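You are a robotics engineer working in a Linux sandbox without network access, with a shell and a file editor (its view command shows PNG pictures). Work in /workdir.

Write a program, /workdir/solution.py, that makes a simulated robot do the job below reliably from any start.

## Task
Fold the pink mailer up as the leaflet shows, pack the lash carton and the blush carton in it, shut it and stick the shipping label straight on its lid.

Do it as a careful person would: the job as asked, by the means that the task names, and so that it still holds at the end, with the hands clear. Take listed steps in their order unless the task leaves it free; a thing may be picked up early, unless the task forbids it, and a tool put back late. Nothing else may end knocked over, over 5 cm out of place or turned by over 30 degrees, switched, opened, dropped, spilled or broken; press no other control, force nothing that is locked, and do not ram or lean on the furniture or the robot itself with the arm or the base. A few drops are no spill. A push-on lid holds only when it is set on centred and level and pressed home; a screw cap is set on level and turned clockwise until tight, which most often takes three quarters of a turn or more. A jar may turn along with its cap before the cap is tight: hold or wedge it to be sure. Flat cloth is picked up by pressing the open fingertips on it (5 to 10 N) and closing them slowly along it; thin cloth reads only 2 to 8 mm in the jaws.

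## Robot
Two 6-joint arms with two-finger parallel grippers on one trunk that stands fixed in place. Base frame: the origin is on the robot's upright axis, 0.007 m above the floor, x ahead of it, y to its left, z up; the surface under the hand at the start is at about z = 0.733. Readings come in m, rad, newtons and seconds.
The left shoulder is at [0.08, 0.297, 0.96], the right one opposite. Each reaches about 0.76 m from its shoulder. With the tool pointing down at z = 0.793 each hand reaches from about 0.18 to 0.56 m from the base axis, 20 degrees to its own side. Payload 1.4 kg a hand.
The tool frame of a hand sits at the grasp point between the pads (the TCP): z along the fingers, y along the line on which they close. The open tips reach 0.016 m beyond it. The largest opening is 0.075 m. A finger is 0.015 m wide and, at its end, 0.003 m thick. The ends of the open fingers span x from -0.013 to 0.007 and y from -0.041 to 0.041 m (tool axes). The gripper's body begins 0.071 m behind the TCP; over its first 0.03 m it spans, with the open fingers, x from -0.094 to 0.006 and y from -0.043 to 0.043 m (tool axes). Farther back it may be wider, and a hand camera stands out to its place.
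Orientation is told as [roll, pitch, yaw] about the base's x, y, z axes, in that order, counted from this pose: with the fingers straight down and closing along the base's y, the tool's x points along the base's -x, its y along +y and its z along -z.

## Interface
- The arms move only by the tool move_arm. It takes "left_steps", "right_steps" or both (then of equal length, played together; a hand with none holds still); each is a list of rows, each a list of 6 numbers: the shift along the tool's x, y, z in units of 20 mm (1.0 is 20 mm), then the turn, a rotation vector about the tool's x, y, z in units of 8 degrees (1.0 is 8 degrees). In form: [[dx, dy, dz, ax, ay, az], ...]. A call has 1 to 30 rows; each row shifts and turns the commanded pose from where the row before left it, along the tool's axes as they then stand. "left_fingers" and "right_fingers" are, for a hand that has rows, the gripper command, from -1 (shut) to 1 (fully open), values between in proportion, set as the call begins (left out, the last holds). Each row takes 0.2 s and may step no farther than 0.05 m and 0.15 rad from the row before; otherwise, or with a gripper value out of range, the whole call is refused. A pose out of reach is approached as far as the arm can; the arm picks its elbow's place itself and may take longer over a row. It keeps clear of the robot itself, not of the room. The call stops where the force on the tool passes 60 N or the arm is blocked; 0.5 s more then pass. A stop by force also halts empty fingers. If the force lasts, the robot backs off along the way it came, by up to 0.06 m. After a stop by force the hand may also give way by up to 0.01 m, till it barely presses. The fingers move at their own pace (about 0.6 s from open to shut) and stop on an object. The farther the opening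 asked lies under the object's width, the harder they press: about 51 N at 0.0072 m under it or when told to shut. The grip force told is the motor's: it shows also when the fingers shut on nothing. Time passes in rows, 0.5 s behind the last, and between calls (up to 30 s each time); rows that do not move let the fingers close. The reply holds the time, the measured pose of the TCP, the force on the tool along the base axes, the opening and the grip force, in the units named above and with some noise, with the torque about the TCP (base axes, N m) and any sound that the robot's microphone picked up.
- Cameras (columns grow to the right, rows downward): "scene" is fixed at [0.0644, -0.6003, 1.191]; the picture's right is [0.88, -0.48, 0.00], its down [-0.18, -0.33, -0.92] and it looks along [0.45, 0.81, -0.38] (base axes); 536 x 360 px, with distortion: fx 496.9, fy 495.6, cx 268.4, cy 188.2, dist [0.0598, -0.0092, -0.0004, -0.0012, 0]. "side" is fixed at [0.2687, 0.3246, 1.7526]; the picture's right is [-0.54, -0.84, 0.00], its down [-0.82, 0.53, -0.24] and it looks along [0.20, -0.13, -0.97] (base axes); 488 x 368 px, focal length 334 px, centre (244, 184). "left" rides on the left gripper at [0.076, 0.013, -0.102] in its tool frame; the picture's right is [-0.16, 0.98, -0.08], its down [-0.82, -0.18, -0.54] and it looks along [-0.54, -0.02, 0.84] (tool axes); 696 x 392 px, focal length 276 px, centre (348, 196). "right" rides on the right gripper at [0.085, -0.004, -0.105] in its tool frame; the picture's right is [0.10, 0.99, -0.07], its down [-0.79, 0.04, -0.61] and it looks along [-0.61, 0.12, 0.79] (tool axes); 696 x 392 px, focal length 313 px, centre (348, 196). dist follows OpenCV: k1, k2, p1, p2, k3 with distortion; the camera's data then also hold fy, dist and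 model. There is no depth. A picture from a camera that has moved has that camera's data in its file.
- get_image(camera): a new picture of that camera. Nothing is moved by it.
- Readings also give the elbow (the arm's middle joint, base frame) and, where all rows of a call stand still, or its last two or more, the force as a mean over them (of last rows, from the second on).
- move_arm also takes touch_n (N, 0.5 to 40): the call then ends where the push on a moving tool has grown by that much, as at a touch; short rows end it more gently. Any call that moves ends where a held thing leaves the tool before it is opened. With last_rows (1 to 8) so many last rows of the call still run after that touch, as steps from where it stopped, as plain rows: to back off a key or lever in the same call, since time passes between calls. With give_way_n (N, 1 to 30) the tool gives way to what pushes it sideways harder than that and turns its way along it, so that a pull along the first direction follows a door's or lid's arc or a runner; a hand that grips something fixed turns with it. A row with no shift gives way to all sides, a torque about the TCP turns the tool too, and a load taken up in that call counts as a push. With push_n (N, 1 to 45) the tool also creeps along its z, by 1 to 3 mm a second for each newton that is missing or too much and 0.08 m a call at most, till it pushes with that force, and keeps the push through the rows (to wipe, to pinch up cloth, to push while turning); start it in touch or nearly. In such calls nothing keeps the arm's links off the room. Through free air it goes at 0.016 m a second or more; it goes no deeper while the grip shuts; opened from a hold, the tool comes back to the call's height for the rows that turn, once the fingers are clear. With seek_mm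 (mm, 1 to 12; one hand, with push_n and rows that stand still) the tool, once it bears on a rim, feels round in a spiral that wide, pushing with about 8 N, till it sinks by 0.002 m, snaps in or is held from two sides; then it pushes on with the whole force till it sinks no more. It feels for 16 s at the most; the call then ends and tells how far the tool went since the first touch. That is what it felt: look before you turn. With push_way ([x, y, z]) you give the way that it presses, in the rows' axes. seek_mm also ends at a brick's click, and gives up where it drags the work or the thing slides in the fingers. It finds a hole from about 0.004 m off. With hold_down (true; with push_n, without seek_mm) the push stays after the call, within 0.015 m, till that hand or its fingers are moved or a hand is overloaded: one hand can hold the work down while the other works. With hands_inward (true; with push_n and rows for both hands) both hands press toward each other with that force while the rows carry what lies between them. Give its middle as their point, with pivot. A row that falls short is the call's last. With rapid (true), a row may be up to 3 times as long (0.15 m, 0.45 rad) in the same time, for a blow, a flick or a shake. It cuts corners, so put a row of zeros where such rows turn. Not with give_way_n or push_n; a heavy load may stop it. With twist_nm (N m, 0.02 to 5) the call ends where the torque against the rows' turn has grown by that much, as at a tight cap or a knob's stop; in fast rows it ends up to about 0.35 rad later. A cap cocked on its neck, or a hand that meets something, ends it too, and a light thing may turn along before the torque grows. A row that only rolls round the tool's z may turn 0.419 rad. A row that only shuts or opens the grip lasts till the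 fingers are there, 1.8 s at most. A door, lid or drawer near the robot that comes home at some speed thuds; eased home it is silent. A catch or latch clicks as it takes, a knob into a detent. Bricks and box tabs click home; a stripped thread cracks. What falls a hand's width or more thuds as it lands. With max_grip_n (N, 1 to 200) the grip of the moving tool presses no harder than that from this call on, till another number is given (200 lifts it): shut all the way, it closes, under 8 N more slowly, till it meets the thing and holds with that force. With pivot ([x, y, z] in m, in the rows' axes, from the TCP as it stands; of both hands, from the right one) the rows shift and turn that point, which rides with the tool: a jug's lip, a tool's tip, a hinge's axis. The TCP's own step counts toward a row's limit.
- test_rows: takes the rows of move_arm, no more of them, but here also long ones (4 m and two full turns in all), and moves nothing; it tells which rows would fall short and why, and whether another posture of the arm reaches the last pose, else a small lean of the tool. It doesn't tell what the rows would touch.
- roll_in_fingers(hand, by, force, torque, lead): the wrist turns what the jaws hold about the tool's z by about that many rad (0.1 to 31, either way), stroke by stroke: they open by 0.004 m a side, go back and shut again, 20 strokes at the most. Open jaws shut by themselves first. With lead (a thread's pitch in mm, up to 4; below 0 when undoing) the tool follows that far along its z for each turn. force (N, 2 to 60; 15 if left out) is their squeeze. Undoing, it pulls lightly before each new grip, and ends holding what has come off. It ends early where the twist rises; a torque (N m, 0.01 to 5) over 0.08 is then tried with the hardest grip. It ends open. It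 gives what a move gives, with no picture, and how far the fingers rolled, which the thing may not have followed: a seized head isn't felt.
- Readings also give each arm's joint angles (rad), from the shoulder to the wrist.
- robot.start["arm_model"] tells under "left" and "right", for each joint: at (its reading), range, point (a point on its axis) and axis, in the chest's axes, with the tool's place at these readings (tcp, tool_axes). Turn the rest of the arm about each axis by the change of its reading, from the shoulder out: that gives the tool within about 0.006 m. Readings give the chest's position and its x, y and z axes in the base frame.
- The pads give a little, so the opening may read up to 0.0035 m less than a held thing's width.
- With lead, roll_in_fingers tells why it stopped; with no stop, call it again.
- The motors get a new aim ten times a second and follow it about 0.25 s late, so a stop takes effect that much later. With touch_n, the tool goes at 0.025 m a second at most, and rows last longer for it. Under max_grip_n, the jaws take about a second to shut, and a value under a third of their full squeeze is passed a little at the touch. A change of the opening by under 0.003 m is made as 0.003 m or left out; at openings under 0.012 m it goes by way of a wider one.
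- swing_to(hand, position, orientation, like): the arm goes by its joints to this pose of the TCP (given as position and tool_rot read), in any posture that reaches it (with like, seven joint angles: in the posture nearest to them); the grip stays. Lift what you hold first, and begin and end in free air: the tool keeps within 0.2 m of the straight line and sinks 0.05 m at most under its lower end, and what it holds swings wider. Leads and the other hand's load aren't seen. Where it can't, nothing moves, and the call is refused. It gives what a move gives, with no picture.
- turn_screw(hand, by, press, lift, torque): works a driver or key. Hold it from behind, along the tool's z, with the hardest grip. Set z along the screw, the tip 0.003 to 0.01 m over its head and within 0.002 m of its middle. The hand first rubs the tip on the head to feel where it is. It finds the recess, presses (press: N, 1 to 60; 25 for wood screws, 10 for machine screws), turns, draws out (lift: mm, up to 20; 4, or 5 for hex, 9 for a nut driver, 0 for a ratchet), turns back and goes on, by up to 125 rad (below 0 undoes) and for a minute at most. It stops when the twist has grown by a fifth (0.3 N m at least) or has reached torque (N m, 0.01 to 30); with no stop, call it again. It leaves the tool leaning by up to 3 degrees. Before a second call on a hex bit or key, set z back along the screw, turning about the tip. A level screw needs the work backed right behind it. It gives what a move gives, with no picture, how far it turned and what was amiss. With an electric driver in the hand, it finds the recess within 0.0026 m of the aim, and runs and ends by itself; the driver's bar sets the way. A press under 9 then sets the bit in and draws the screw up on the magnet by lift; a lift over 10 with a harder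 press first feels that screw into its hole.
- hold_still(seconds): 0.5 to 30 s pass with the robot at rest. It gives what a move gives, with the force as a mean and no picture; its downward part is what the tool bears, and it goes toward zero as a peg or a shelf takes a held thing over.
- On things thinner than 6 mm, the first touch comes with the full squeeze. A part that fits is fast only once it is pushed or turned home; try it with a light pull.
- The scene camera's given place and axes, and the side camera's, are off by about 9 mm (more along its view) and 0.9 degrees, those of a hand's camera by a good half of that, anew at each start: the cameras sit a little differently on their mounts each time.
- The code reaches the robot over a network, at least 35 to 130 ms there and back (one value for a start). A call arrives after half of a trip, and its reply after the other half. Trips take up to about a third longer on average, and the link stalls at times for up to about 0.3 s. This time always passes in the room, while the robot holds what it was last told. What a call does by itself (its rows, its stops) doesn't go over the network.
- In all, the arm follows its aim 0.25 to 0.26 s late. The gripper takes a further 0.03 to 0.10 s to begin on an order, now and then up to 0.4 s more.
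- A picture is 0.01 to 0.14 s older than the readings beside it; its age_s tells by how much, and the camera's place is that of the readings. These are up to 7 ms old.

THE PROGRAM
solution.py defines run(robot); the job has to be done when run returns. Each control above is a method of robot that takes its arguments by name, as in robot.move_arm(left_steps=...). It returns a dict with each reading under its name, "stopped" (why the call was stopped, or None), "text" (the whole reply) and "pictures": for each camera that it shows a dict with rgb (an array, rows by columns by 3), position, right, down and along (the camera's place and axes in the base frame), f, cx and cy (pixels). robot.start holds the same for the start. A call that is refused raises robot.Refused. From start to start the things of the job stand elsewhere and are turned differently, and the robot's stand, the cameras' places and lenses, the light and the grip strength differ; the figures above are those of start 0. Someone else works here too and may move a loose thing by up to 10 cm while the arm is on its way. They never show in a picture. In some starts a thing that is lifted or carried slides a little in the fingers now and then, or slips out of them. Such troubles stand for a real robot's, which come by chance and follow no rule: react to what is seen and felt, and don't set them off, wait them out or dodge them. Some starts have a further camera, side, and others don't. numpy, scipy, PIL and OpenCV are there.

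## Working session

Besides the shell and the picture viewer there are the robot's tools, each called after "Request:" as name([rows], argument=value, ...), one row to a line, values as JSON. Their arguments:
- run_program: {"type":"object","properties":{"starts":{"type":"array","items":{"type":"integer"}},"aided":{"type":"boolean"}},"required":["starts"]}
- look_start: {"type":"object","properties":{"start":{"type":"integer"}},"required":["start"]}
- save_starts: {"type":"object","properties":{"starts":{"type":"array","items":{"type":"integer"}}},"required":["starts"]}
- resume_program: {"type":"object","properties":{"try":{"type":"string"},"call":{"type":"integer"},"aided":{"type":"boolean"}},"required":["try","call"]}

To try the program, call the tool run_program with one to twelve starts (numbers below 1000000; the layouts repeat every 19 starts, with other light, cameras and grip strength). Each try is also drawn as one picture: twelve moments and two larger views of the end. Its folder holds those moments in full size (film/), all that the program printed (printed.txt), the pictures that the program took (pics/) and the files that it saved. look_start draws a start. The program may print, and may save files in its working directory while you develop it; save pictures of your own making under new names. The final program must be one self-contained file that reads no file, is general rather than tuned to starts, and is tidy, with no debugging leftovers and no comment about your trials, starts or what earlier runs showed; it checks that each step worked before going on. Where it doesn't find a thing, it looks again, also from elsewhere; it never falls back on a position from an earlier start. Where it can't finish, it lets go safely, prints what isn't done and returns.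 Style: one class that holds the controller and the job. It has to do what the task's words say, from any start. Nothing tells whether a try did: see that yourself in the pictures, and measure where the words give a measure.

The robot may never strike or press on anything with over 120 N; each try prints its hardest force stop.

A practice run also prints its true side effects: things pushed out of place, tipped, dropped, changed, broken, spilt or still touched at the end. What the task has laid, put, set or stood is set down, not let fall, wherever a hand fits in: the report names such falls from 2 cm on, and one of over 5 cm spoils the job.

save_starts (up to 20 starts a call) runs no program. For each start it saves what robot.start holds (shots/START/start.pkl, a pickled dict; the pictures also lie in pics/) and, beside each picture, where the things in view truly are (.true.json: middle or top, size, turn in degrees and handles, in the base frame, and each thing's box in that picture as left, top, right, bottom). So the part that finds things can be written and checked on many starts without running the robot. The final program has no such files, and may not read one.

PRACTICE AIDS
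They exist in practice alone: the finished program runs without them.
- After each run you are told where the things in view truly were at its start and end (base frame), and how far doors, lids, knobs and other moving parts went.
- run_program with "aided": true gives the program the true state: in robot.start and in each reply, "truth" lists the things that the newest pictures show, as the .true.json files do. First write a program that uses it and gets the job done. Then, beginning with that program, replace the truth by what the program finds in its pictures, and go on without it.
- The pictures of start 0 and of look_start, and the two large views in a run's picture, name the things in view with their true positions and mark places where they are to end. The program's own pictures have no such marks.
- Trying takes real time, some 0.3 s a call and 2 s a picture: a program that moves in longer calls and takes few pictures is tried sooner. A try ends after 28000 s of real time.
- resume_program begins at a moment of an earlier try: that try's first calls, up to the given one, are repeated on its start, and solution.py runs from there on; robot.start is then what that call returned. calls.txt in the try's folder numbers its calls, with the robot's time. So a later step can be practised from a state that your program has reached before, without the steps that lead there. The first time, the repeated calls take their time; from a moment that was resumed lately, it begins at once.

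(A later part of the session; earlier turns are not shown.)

```bash
cd /workdir && ./last.sh | ./g.sh
```

```text
## runs/082_start1
== state 43 cal
[9, 14] 53.968884381364674 [-0.9 10.2 -2.6]
[44 47.7] down l[104 -47 7] F[-2 -3 8] w0.0 r[-75 111 4] F[-0 -1 6] w0.0 box[0 0 0] -0 
   ! 45 52.6 ['heard: thud, thud']
[45 52.6] dragged l[ 90 -55 4] F[-2 -3 6] w0.0 r[-71 118 10] F[-3 -2 6] w0.0 box[-38 6 0] -18 
[48 57.5] down l[ 1 -86 5] F[ 1 -0 7] w0.0 r[ -3 184 6] F[-0 -0 8] w0.0 box[ 0 -0 0] -0 
[49 60.4] dragged l[-15 -78 4] F[-3 0 6] w0.0 r[ 9 186 9] F[ 4 -0 6] w0.0 box[-24 10 0] -17 
[52 65.0] down l[-104 -49  5] F[ 5 -2 6] w0.0 r[ 73 112 8] F[4 3 8] w0.0 box[-0 0 0] 0 
[53 68.1] dragged l[-107 -35  4] F[0 1 5] w0.0 r[ 80 108 10] F[-3 3 5] w0.0 box[-12 8 0] -15 
[56 72.3] down l[-137 15  5] F[-3 5 6] w0.0 r[124 74 8] F[-2 2 7] w0.0 box[0 0 0] -0 
[57 74.1] dragged l[-139 24  4] F[ 0 -3 5] w0.0 r[130 64 8] F[ 3 -6 6] w0.0 box[-2 -3 0] -6 
[60 77.3] down l[-140 32  5] F[-1 -2 7] w0.0 r[121 60 8] F[ 5 -5 7] w0.0 box[0 0 0] -0 
[61 78.6] dragged l[-140 42  5] F[1 5 6] w0.0 r[125 52 8] F[ 5 -8 9] w0.0 box[ 0 -0 0] -4 
== state 63 flat
## runs/082_start10
== state 22 cal
[5, 7] 17.24941120812978 [-5.7  1.2 -3.8]
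[23 27.1] down l[-142 20  5] F[ 0 -0 7] w0.0 r[129 72 4] F[ 3 -1 6] w0.0 box[ 0 -0 0] 0 
[24 29.6] dragged l[-153 -43  5] F[ -2 -10 8] w0.0 r[134 -6 0] F[ 3 -13 7] w0.0 box[ -36 -123  0] -12 
## runs/082_start11
== state 22 cal
[7, 6] 17.13287908238926 [-4.5  0.5 -2.6]
[23 25.8] down l[-140 27  6] F[ 1 -1 5] w0.0 r[117 63 7] F[-5 3 6] w0.0 box[0 0 0] -0 
[24 28.2] dragged l[-165 -8  6] F[-6 -5 8] w0.0 r[99 30 3] F[-2 -6 6] w0.0 box[-66 -78 0] -3 
## runs/082_start5
== state 22 cal
[6, 6] 33.16913959474441 [-5.7 11.3 -1.5]
[23 26.5] down l[ 28 -92 5] F[-3 -1 6] w0.0 r[-30 183 4] F[2 2 6] w0.0 box[0 0 0] -1 
[24 30.1] dragged l[ 8 -88 3] F[-4 1 4] w0.0 r[ -3 188 7] F[8 1 8] w0.0 box[-41 21 0] -28 
[27 35.1] down l[-63 -82 4] F[2 0 7] w0.0 r[ 62 171 5] F[ 1 -0 7] w0.0 box[0 0 0] 0 
[28 38.3] dragged l[-73 -68 4] F[-4 4 4] w0.0 r[ 83 159 8] F[11 -6 10] w0.0 box[-44 33 0] -33 
[31 43.0] down l[-117 -33  5] F[-3 1 6] w0.0 r[ 83 103 7] F[-1 -0 5] w0.0 box[0 0 0] 0 
[32 46.3] dragged l[-121 -21  3] F[-3 3 5] w0.0 r[94 81 8] F[ 7 -10 8] w0.0 box[-18 1 0] -23 
[35 50.8] down l[-139 10  4] F[0 0 4] w0.0 r[128 78 6] F[ 3 -4 6] w0.0 box[0 0 0] 0 
[36 53.4] dragged l[-136 22  4] F[-0 -1 2] w0.0 r[132 57 7] F[ 3 -8 6] w0.0 box[-7 -3 0] -10 
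[39 56.7] down l[-141 26  4] F[-2 3 7] w0.0 r[131 64 7] F[-1 0 6] w0.0 box[0 0 0] 0 
[40 57.9] dragged l[-141 39  4] F[1 5 5] w0.0 r[134 50 7] F[ 2 -5 5] w0.0 box[-3 -1 0] -6 
[43 61.2] down l[-142 31  4] F[-1 0 5] w0.0 r[121 60 7] F[-3 4 8] w0.0 box[0 0 0] -0 
[44 62.4] dragged l[-142 44  4] F[-1 4 5] w0.0 r[124 46 7] F[-3 4 5] w0.0 box[-2 -1 0] -5 
[47 65.3] down l[-142 31  4] F[-2 5 6] w0.0 r[120 57 7] F[-0 0 8] w0.0 box[ 0 -0 0] -0 
[48 66.5] dragged l[-143 42  4] F[-0 6 4] w0.0 r[123 45 7] F[ 3 -8 6] w0.0 box[-1 -1 0] -5 
bring_blank:638 <experiment:1135 RuntimeError('the flat mailer could not be slid into place')
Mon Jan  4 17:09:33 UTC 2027
```

```bash
cd /workdir && python3 mont.py v/a.png 3 500 $(ls runs/082_start10/pics/*scene.png | tail -1) $(ls runs/082_start10/pics/*left.png | tail -1) $(ls runs/082_start10/film/* | tail -3 | head -1) $(ls runs/082_start11/pics/*scene.png | tail -1) $(ls runs/082_start11/pics/*left.png | tail -1) $(ls runs/082_start11/film/* | tail -3 | head -1)
```

```text
(no output)
```

View /workdir/v/a.png

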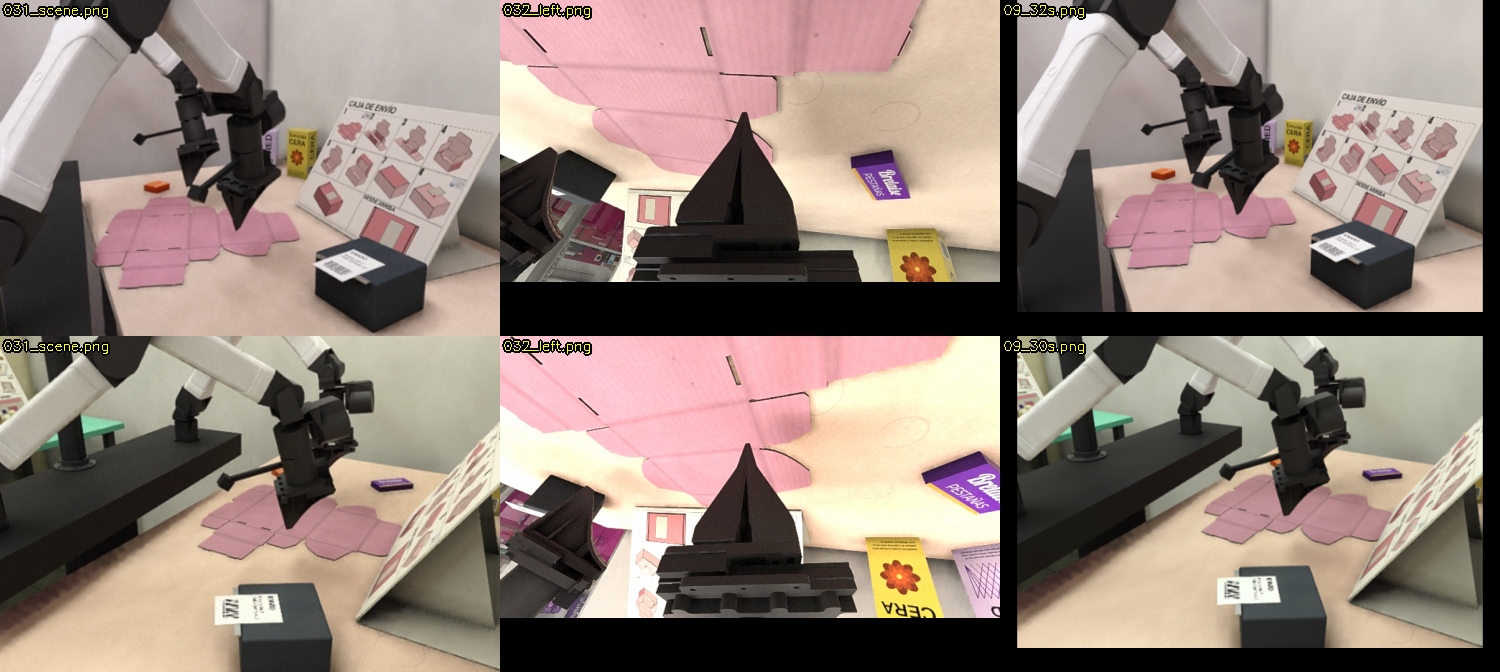

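```bash
cd /workdir && cat > dev/e21.py <<'E'
def experiment(j,tag):
    for way,roll,pitch,f,w in (((0,-1),15,0,5,0),((1,0),15,0,5,0),((1,0),0,0,5,0),((1,0),0,-15,3,0),((0,1),0,0,5,20),((-1,0),15,0,5,0),((1,0),15,0,5,0)):
        pts={h:carry(j.box,(-135*s,20,CARD)) for h,s in SIDE.items()}; way=np.r_[way,0]
        pt=lambda h,d,z=0,f=0,p=0:spot(BASE,pts[h]+d*way+[0,0,z],hand_rot(-roll*SIDE[h],pitch,-10*SIDE[h]),p*way-[0,0,f])
        j.move(fingers={h:w for h in SIDE},**{h:[pt(h,0,40),pt(h,0,6),pt(h,0),pt(h,0,0,f)] for h in SIDE}); b0=true_box(j.robot.T)[:3,3]; t0={h:j.tip(h)[:3,3] for h in SIDE}; s=''
        for d in(0,20,40):
            j.move(speed=60,**{h:[pt(h,d,0,f,2.2)] for h in SIDE}); s+=' | box %.0f'%((true_box(j.robot.T)[:3,3]-b0)@way)+''.join(' %s %.0f F%.0f/%.0f'%(h[0],(j.tip(h)[:3,3]-t0[h])@way,-j.force(h)@way,j.force(h)[2]) for h in SIDE)
        dprint(way[:2],roll,pitch,f,w,s,b0[:2])
        lag={h:(j.tip(h)-j.goal[h][0])[:2,3] for h in SIDE}
        j.move(**{h:[(pose((*lag[h],z))@j.goal[h][0],SLACK) for z in(0,40)] for h in SIDE}); relocate(j)
E
./build.sh dev/e10.py dev/e21.py
```

```text
(no output)
```

Request:
resume_program(try="082_start10", call=22, aided=true)

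```text
start 10: the program ran to its end; ended at 46 s after 20 calls; force stops 0; side effects: none; picture: runs/083_start10/film.png
truly, at the start (base frame, m): pink mailer middle [0.301, 0.164, 0.749], turned -108.0 degrees; lash carton middle [0.575, 0.371, 0.756], turned 18.0 degrees; pink mailer inside top [0.305, 0.163, 0.751], turned -108.0 degrees; blush carton middle [0.356, 0.461, 0.757], turned -146.0 degrees; shipping label middle [0.512, -0.244, 0.823], turned -78.0 degrees; pink mailer right wall top middle [0.25, 0.007, 0.749], turned to 0.0 degrees (shut 90.0, open 0.0); pink mailer right outer wall middle [0.26, 0.04, 0.749], turned to -0.0 degrees (shut 90.0, open 0.0); pink mailer left front ear middle [0.256, 0.305, 0.749], turned to -0.0 degrees (shut 90.0, open 0.0); pink mailer right inner wall middle [0.239, -0.025, 0.749], turned to 0.0 degrees (shut 90.0, open 0.0); pink mailer right back ear middle [0.346, 0.023, 0.749], turned to 0.0 degrees (shut 90.0, open 0.0); pink mailer left outer wall middle [0.341, 0.288, 0.749], turned to -0.0 degrees (shut 90.0, open 0.0); pink mailer left wall top middle [0.352, 0.321, 0.749], turned to 0.0 degrees (shut 90.0, open 0.0); pink mailer front wall middle [0.217, 0.191, 0.749], turned to 0.0 degrees (shut 90.0, open 0.0); pink mailer left inner wall middle [0.363, 0.353, 0.749], turned to 0.0 degrees (shut 90.0, open 0.0); pink mailer right front ear middle [0.181, 0.077, 0.749], turned to -0.0 degrees (shut 90.0, open 0.0); pink mailer left back ear middle [0.42, 0.251, 0.749], turned to 0.0 degrees (shut 90.0, open 0.0)
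truly, at the end (base frame, m): pink mailer middle [0.303, 0.162, 0.749], turned -108.0 degrees; lash carton middle [0.575, 0.371, 0.756], turned 18.0 degrees; pink mailer inside top [0.307, 0.161, 0.751], turned -108.0 degrees; blush carton middle [0.356, 0.461, 0.757], turned -146.0 degrees; shipping label middle [0.512, -0.244, 0.823], turned -78.0 degrees; pink mailer left outer wall middle [0.342, 0.286, 0.749], turned to -0.0 degrees (shut 90.0, open 0.0); pink mailer left wall top middle [0.353, 0.319, 0.749], turned to 0.1 degrees (shut 90.0, open 0.0); pink mailer right outer wall middle [0.263, 0.038, 0.749], turned to -0.0 degrees (shut 90.0, open 0.0); pink mailer right wall top middle [0.253, 0.005, 0.749], turned to 0.1 degrees (shut 90.0, open 0.0); pink mailer left inner wall middle [0.364, 0.352, 0.749], turned to 0.1 degrees (shut 90.0, open 0.0); pink mailer right inner wall middle [0.242, -0.028, 0.749], turned to 0.0 degrees (shut 90.0, open 0.0); pink mailer right back ear middle [0.349, 0.021, 0.749], turned to 0.0 degrees (shut 90.0, open 0.0); pink mailer left back ear middle [0.422, 0.25, 0.749], turned to 0.0 degrees (shut 90.0, open 0.0); pink mailer left front ear middle [0.257, 0.303, 0.749], turned to 0.0 degrees (shut 90.0, open 0.0); pink mailer right front ear middle [0.184, 0.074, 0.749], turned to 0.0 degrees (shut 90.0, open 0.0); pink mailer back wall middle [0.387, 0.135, 0.749], turned to 0.0 degrees (shut 90.0, open 0.0)
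truly, parts that move: pink mailer right wall top turns from 90 (shut) to 0 (open) degrees: 0 at the start, 0 to 0.1 on the way, 0.1 at the end; pink mailer right outer wall turns from 90 (shut) to 0 (open) degrees: -0 at the start, -0 to -0 on the way, -0 at the end; pink mailer left front ear turns from 90 (shut) to 0 (open) degrees: -0 at the start, -0 to -0 on the way, 0 at the end; pink mailer right inner wall turns from 90 (shut) to 0 (open) degrees: 0 at the start, 0 to 0 on the way, 0 at the end; pink mailer right back ear turns from 90 (shut) to 0 (open) degrees: 0 at the start, 0 to 0 on the way, 0 at the end; pink mailer left outer wall turns from 90 (shut) to 0 (open) degrees: -0 at the start, -0 to -0 on the way, -0 at the end; pink mailer left wall top turns from 90 (shut) to 0 (open) degrees: 0 at the start, -0.1 to 0.1 on the way, 0.1 at the end; pink mailer front wall turns from 90 (shut) to 0 (open) degrees: 0 at the start, 0 to 0 on the way, 0 at the end
```

```bash
cd /workdir && ./last.sh | ./g.sh
```

```text
## runs/083_start10
resumed /workdir/runs/082_start11/state_22_cal.pkl
[ 0 -1] 15 0 5 0  | box 0 l 2 F2/6 r 0 F2/7 | box 0 l 3 F6/5 r -0 F7/5 | box 2 l 19 F5/7 r 15 F6/4 [301. 164.]
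[1 0] 15 0 5 0  | box 0 l -1 F2/7 r 1 F3/7 | box 0 l -1 F6/5 r -1 F5/8 | box 1 l 1 F6/5 r 10 F7/5 [301. 162.]
[1 0] 0 0 5 0  | box 0 l -0 F-3/3 r 1 F4/4 | box 0 l -1 F6/6 r 1 F0/4 | box 1 l 1 F7/5 r 12 F9/6 [302. 162.]
   ! 41 45.7 ["right hand out of reach, approached as far as the arm can: row 5 (row 5: the arm would meet the robot's body; short by 0.013 m and 0.0 rad)"]
send:434 <move:408 <experiment:1133 RuntimeError('a move fell short (out of reach)')
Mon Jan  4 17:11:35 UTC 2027
```

```bash
cd /workdir
python3 - <<'E'
s=open('dev/devlib.py').read()
s=s.replace("        if abs(r['time']-st['time'])<.25+3*late and","        if f.split('/')[-2].split('_')[1]==os.getcwd().split('_')[-1] and abs(r['time']-st['time'])<.25+3*late and")
open('dev/devlib.py','w').write(s)
E
python3 -c "
from grid import *
grid(None,['front','back','lid'],dict(n=9,clear=1,k=3),x=(410,440),y=(200,240,280),yaw=(-90,-80,-70))"
```

```text
410 200 -90 | 77 82 4 
410 200 -80 | 77 82 4 lG@50 lG@before lG@grip lG@in lG@under R.j5>lid
410 200 -70 | 77 80 6 lG@50 lG@before lG@grip lG@in lG@under rB9 R.j5>lid
410 240 -90 | 40 -0 -0 lB14 rB9 L.cam>left_inner ERR command <move <hold_lid < ("the left hand can't reach [560. 337. 814.]")
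410 240 -80 | 80 82 4 lG@50 lG@before lG@grip lG@in lG@under lB25 rB12
410 240 -70 | 78 81 5 lG@50 lG@before lG@grip lG@in lG@under rB15 L.cam>left_inner R.j5>lid
410 280 -90 | 78 81 5 lB21 rB17
410 280 -80 | 76 82 4 lG@50 lG@before lG@grip lG@in lG@under lB13 rB20 R.j5>lid
410 280 -70 | 80 84 3 lG@50 lG@before lG@grip lG@in lG@under rB23 R.j5>lid
440 200 -90 | 76 75 11 lB11 L.cam>left_inner L.cam>left_outer L.cam>left_top
440 200 -80 | 78 82 4 rB10 L.cam>left_inner R.j5>lid
440 200 -70 | 77 82 4 lG@50 lG@before lG@grip lG@in lG@under rB13 R.j5>lid R.j5>right_wing
440 240 -90 | 78 82 4 lB16 rB14
440 240 -80 | 77 82 4 rB17 L.cam>left_inner R.j5>lid
440 240 -70 | 80 82 5 lG@50 lG@before lG@grip lG@in lG@under rB20 L.cam>left_inner R.j5>lid
440 280 -90 | 78 -0 37 lB21 rB22 R.cam>right_top ERR command <move <hold_lid < ("the left hand can't reach [580. 382. 828.]")
440 280 -80 | 79 73 15 lB12 rB25 L.cam>left_inner L.cam>left_top R.cam>right_top
440 280 -70 | 77 84 4 lG@50 lG@before lG@grip lG@in lG@under lB24 rB28 L.cam>left_inner R.cam>right_outer
```

```bash
cd /workdir && python3 - <<'E'
s=open('src/a_head.py').read()
s=s.replace("HUB = np.array([0, 45, CARD])\n","""HUB = np.array([0, 45, 0])

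# Nooks of the outline that face each other: a fingertip's seat in the one and in the other (x, y, way out in degrees).
NOOKS = [((-114, 124, 166), (114, 124, 14))]
for far_nook in ((154, 65, 45), (114, 124, 14), (89, 230, 37)):
    NOOKS += [((-154, -65, -135), far_nook), ((154, -65, -45), (-far_nook[0], far_nook[1], 180 - far_nook[2]))]
""")
open('src/a_head.py','w').write(s)
s=open('src/f_pack.py').read()
a=s.index('    def ease'); b=s.index('    def on_carton'); s=s[:a]+s[b:]
open('src/f_pack.py','w').write(s)
open('src/d_plan.py','w').write('''
    # ---------------------------------------------------------------- making room

    def feeder_gap(self, balls):
        """How far the nearest of the balls is from the feeder and its label."""
        return block_gap(balls, self.label @ pose((0, 28, -37)), (61, 71, 38))

    def ease(self, hand, *points):
        """How far, roughly in mm, path points stay from the arm's limits, its body and the feeder; 25 is ample."""
        least = 25
        for tip, _ in points:
            joints, room = arm_joints(hand, tip @ pose(-TIP))
            frames = arm_frames(hand, joints)
            least = min(least, 100 * room - 7, body_gap(frames), self.feeder_gap(arm_balls(frames)))
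        return least

    def in_nook(self, hand, nook, facing, poses):
        """The path on which a fingertip goes down by a nook of the blank, bears into it and takes it through poses."""
        seat, out = np.array([*nook[:2], 0]), slant(90, nook[2])
        inward = unit(unit([*facing[:2], 0] - seat) - 0.5 * out)

        def point(frame, off=0, z=0, press=0, squeeze=0, lead=0):
            place = carry(frame, seat + off * out + [0, 0, z])
            x, y = place[:2] - [60, 300 * SIDE[hand]]
            rot = hand_rot(-4 * SIDE[hand], min(0, 470 - np.hypot(x, y)) / 6, np.arctan2(y, x) / DEG / 2)
            return spot(BASE, place, rot, lead + frame[:3, :3] @ (squeeze * inward - [0, 0, press]))

        path = [point(poses[0], 22, z) for z in (70, 8)] + [point(poses[0], 22, 0, 3), point(poses[0], 0, 0, 3, 5)]
        path += [point(b, 0, 0, 3, 3, 3.5 * unit(carry(b, seat) - carry(a, seat))) for a, b in zip(poses, poses[1:])]
        return path + [point(poses[-1], 10, 0, 1, -1), point(poses[-1], 22, 15), point(poses[-1], 22, 70)]

    def slide_blank(self, target):
        """Takes the flat blank between two fingertips and slides it toward a pose, as far as one stroke goes."""
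        swing, start, end = wrap(yaw_of(target) - yaw_of(self.box)), carry(self.box, HUB), carry(target, HUB)
        strokes = []
        for part in {np.clip(swing, -limit * DEG, limit * DEG) for limit in (0, 35, 55, 75)}:
            poses = []
            for share in np.linspace(0, 1, 7):
                nearer = 35 * share * min(1, abs(swing - share * part) / 0.4)
                hub = start + min(1, 1.5 * share) * (end - start) - [nearer, 0, 0]
                poses.append(level_pose(*hub, yaw_of(self.box) + share * part) @ pose(-HUB))
            for pair in NOOKS:
                left, right = sorted(pair, key=lambda nook: -poses[3][1, :2] @ nook[:2])
                paths = {"left": self.in_nook("left", left, right, poses), "right": self.in_nook("right", right, left, poses)}
                abreast = min(frame[1, :2] @ unit(np.subtract(left[:2], right[:2])) for frame in poses)
                ease = min(self.ease(hand, *path[::3]) for hand, path in paths.items()) if abreast > 0.5 else -200
                strokes.append((ease + 20 * abreast + 20 * abs(part), paths, poses[-1]))
        score, paths, self.box = max(strokes, key=lambda stroke: stroke[0])
        self.move(fingers={hand: 0 for hand in SIDE}, speed=200, **{hand: path[:2] for hand, path in paths.items()})
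        self.move(speed=100, **{hand: path[2:-3] for hand, path in paths.items()}); status(self, f"slid {score:.0f}", *SIDE)
        self.move(**{hand: path[-3:] for hand, path in paths.items()})

    def bring_blank(self, target):
        for _ in range(8):
            if abs(wrap(yaw_of(target) - yaw_of(self.box))) < 5 * DEG and np.linalg.norm((target - self.box)[:2, 3]) < 15:
                return
            self.slide_blank(target)
            relocate(self)
        raise RuntimeError("the flat mailer could not be slid into place")

''')
open('dev/e20.py','w').write('''
def experiment(j,tag):
    j.label=true_pose(j,'shipping label')
    if j.robot.rep: j.bring_blank(P(j,'f',420,115,-3)); return
    for t in ((340,115,-3),(330,100,50),(340,115,-3),(420,115,-3)):
        j.slide_blank(P(j,'f',*t)); relocate(j); dprint(j.box[:2,3],yaw_of(j.box)/DEG+90)
''')
s=open('rep.py').read()
s=s.replace("enumerate(('lash carton','blush carton','label feeder')): T[nm]","enumerate(('lash carton','blush carton','label feeder')[:4-int(k['clear'])]): T[nm]")
open('rep.py','w').write(s)
E
./build.sh dev/e10.py dev/e20.py; for n in 1 2 5 13 16; do python3 rep.py n=$n clear=2 nokeep=1 mut=1 muf=1 | ./g.sh ; done
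```

```text
[2 6.0] slid 45 l[106 124 0] F[-0 -6 2] w0.0 r[-112 121  0] F[-1 -8 3] w0.0 box[-1 -2 -0] 1 | L.tip>table:3 R.tip>table:8 
[6 10.9] slid 45 l[109 121 1] F[ 1 -6 3] w0.0 r[-107 120  1] F[-1 -8 3] w0.0 box[ 0 -3 0] -0 | L.tip>table:3 R.tip>table:3 
[10 17.8] slid 46 l[153 -65 0] F[-1 -6 3] w0.0 r[-91 227 0] F[5 7 2] w0.0 box[-0 -1 0] -1 | L.tip>table:32 R.tip>table:24 
[14 22.7] slid 45 l[154 -65 0] F[-2 -5 3] w0.0 r[-88 229 0] F[-6 -0 3] w0.0 box[ 0 -0 0] -1 | R.tip>table:15 L.tip>table:18 
[18 27.8] slid 45 l[154 -64 0] F[-1 -5 3] w0.0 r[-88 230 0] F[-6 -0 3] w0.0 box[0 0 0] -1 | R.tip>table:15 L.tip>table:15 
[22 32.9] slid 45 l[154 -64 0] F[-2 -5 3] w0.0 r[-88 230 0] F[-6 -0 3] w0.0 box[0 0 0] -1 | R.tip>table:12 L.tip>table:20 
[26 38.0] slid 45 l[154 -64 0] F[-2 -5 3] w0.0 r[-88 230 0] F[-6 -1 3] w0.0 box[-0 0 0] -1 | R.tip>table:23 L.tip>table:4 
[30 43.1] slid 45 l[154 -64 0] F[-1 -5 3] w0.0 r[-88 230 0] F[-6 -0 3] w0.0 box[0 1 0] -1 | R.tip>table:11 L.tip>table:9 
bring_blank:661 <experiment:1147 RuntimeError('the flat mailer could not be slid into place')
took 6 s
[2 5.6] slid 54 l[-155 -65  0] F[-6 2 3] w0.0 r[153 66 1] F[ 7 -6 3] w0.0 box[-2 3 0] -2 | L.tip>table:43 R.tip>table:20 
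[6 10.5] slid 45 l[-154 -65  0] F[-4 2 3] w0.0 r[152 63 0] F[-0 6 3] w0.0 box[-2 1 0] -1 | L.tip>table:19 R.tip>table:19 
[10 15.6] slid 45 l[-154 -65  0] F[-5 2 3] w0.0 r[153 64 0] F[0 6 3] w0.0 box[-1 -0 0] -1 | L.tip>table:18 R.tip>table:16 
[14 20.7] slid 45 l[-154 -65  0] F[-5 2 3] w0.0 r[153 63 0] F[0 6 3] w0.0 box[-1 0 -0] -1 | L.tip>table:31 R.tip>table:8 
[18 25.6] slid 45 l[-154 -65  0] F[-5 2 3] w0.0 r[153 63 0] F[0 6 3] w0.0 box[-1 1 -0] -1 | L.tip>table:5 R.tip>table:17 
[22 30.5] slid 45 l[-154 -65  0] F[-5 2 3] w0.0 r[153 63 0] F[0 6 3] w0.0 box[-2 1 0] -1 | L.tip>table:27 R.tip>table:6 
[26 35.4] slid 45 l[-154 -65  0] F[-5 2 3] w0.0 r[153 63 0] F[0 5 3] w0.0 box[-2 0 0] -1 | L.tip>table:18 R.tip>table:17 
[30 40.3] slid 45 l[-154 -65  0] F[-5 2 3] w0.0 r[153 63 0] F[0 5 3] w0.0 box[-2 1 0] -1 | L.tip>table:21 R.tip>table:18 
bring_blank:661 <experiment:1147 RuntimeError('the flat mailer could not be slid into place')
took 5 s
[2 5.2] slid 45 l[154 -66 0] F[-1 -5 3] w0.0 r[-86 229 0] F[-5 -1 3] w0.0 box[ 2 -0 0] -1 | L.tip>table:15 R.tip>table:15 
[6 10.1] slid 45 l[154 -66 0] F[-1 -6 3] w0.0 r[-87 229 0] F[-5 -1 3] w0.0 box[ 1 -0 0] -0 | L.tip>table:34 R.tip>table:15 
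[10 15.0] slid 45 l[154 -66 0] F[-1 -6 3] w0.0 r[-86 230 0] F[-5 -1 3] w0.0 box[ 1 -0 0] -1 | L.tip>table:37 R.tip>table:19 
[14 19.9] slid 45 l[154 -66 0] F[-1 -6 3] w0.0 r[-86 230 0] F[-5 -1 3] w0.0 box[ 2 -0 0] -0 | L.tip>table:20 R.tip>table:20 
[18 24.8] slid 45 l[154 -66 0] F[-1 -6 3] w0.0 r[-86 230 0] F[-5 -1 3] w0.0 box[ 1 -0 0] -0 | L.tip>table:14 R.tip>table:11 
[22 29.7] slid 45 l[154 -66 0] F[-1 -6 3] w0.0 r[-86 230 0] F[-5 -1 3] w0.0 box[ 2 -0 0] -0 | L.tip>table:4 R.tip>table:5 
[26 34.6] slid 45 l[154 -66 0] F[-1 -6 3] w0.0 r[-86 230 0] F[-5 -1 3] w0.0 box[ 2 -0 0] -1 | L.tip>table:15 R.tip>table:5 
[30 39.5] slid 45 l[154 -66 0] F[-1 -6 3] w0.0 r[-86 230 0] F[-4 -1 3] w0.0 box[ 2 -0 0] -0 | L.tip>table:13 R.tip>table:11 
bring_blank:661 <experiment:1147 RuntimeError('the flat mailer could not be slid into place')
took 5 s
[2 4.8] slid 45 l[-150 -62  0] F[-5 2 3] w0.0 r[110 124 1] F[-6 7 3] w0.0 box[2 3 0] -0 | L.tip>table:38 R.tip>table:23 
[6 9.7] slid 45 l[-152 -63  0] F[-5 3 3] w0.0 r[109 123 1] F[-6 6 3] w0.0 box[1 2 0] -0 | L.tip>table:11 R.tip>table:5 
[10 14.6] slid 45 l[-152 -63  0] F[-5 2 3] w0.0 r[109 122 1] F[-6 6 3] w0.0 box[1 2 0] -0 | L.tip>table:24 R.tip>table:5 
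[14 19.5] slid 45 l[-152 -63  0] F[-5 2 3] w0.0 r[109 122 1] F[-6 6 3] w0.0 box[1 2 0] -0 | L.tip>table:15 R.tip>table:5 
[18 24.4] slid 45 l[-152 -62  0] F[-5 3 3] w0.0 r[108 122 1] F[-6 6 3] w0.0 box[1 2 0] -0 | L.tip>table:20 R.tip>table:5 
[22 29.3] slid 45 l[-152 -62  0] F[-5 3 3] w0.0 r[108 122 1] F[-6 6 3] w0.0 box[2 2 0] -0 | L.tip>table:25 R.tip>table:3 
[26 34.2] slid 45 l[-152 -62  0] F[-5 2 3] w0.0 r[109 122 1] F[-6 5 3] w0.0 box[2 2 0] -0 | L.tip>table:22 R.tip>table:4 
[30 39.1] slid 45 l[-152 -62  0] F[-5 3 3] w0.0 r[108 122 1] F[-6 5 3] w0.0 box[2 2 0] -0 | L.tip>table:39 R.tip>table:3 
bring_blank:661 <experiment:1147 RuntimeError('the flat mailer could not be slid into place')
took 6 s
[2 5.2] slid 48 l[-150 68  0] F[-2 -9 2] w0.0 r[148 -66 0] F[ 6 -0 2] w0.0 box[-2 1 0] -1 | L.tip>table:34 R.tip>table:19 
took 1 s
```

```bash
cd /workdir && ls && wc -l src/*.py dev/*.py && cat b.sh build.sh m.sh last.sh
```

```text
__pycache__
b.sh
build.sh
des.py
dev
dry.py
f.sh
feas.py
g.sh
geo.py
grid.py
kin_t.py
l.sh
last.sh
lib.py
m.sh
mont.py
opt.py
pics
rep.py
runs
shots
solution.py
src
st
start0
t1.py
t10.py
t11.py
t12.py
t13.py
t14.py
t15.py
t16.py
t17.py
t18.py
t19.py
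t2.py
t20.py
t21.py
t22.py
t23.py
t24.py
t25.py
t26.py
t27.py
t28.py
t29.py
t3.py
t30.py
t31.py
t32.py
t33.py
t4.py
t5.py
t6.py
t7.py
t8.py
t9.py
tab.py
v
   313 src/a_head.py
   142 src/b_core.py
   147 src/c_calib.py
    60 src/d_plan.py
   227 src/e_fold.py
    79 src/f_lid.py
    37 src/f_pack.py
    58 dev/base0.py
     7 dev/chain.py
    91 dev/devlib.py
    15 dev/e1.py
    47 dev/e10.py
    30 dev/e11.py
    19 dev/e12.py
     6 dev/e13.py
    12 dev/e14.py
    21 dev/e15.py
     9 dev/e16.py
    24 dev/e17.py
    20 dev/e18.py
    21 dev/e19.py
    20 dev/e2.py
     6 dev/e20.py
    10 dev/e21.py
    37 dev/e3.py
    29 dev/e4.py
    27 dev/e5.py
    17 dev/e6.py
    23 dev/e7.py
    27 dev/e8.py
    19 dev/e9.py
   201 dev/e_fold_old.py
   208 dev/e_fold_v2.py
    29 dev/kin.py
     1 dev/none.py
    57 dev/vis0.py
     9 dev/x.py
  2105 total
#!/bin/bash
# b.sh K : dev build that runs K steps
cd /workdir; K=$1 ./build.sh dev/e10.py dev/chain.py
#!/bin/bash
# build.sh exp.py : dev build ; build.sh : final
cd /workdir
if [ -n "$1" ]; then cat src/[a-y]_*.py dev/devlib.py $@ > solution.py; echo "K=${K:-99}" >> solution.py; cat src/[a-y]_*.py dev/devlib.py > lib.py; else cat src/*.py > solution.py; fi
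python3 -m py_compile solution.py
#!/bin/bash
cd /workdir; ./build.sh dev/e10.py dev/chain.py && python3 rep.py "$@" | sed 's/[LR].tip>floor:[12].//; s/box. *-*0 -*0 -*0. -*0//' | cut -c1-230
#!/bin/bash
cd /workdir; n=$(ls runs | tail -1 | cut -d_ -f1); for d in runs/${n}_*; do echo "## $d"; cat $d/out.txt; done; date
```

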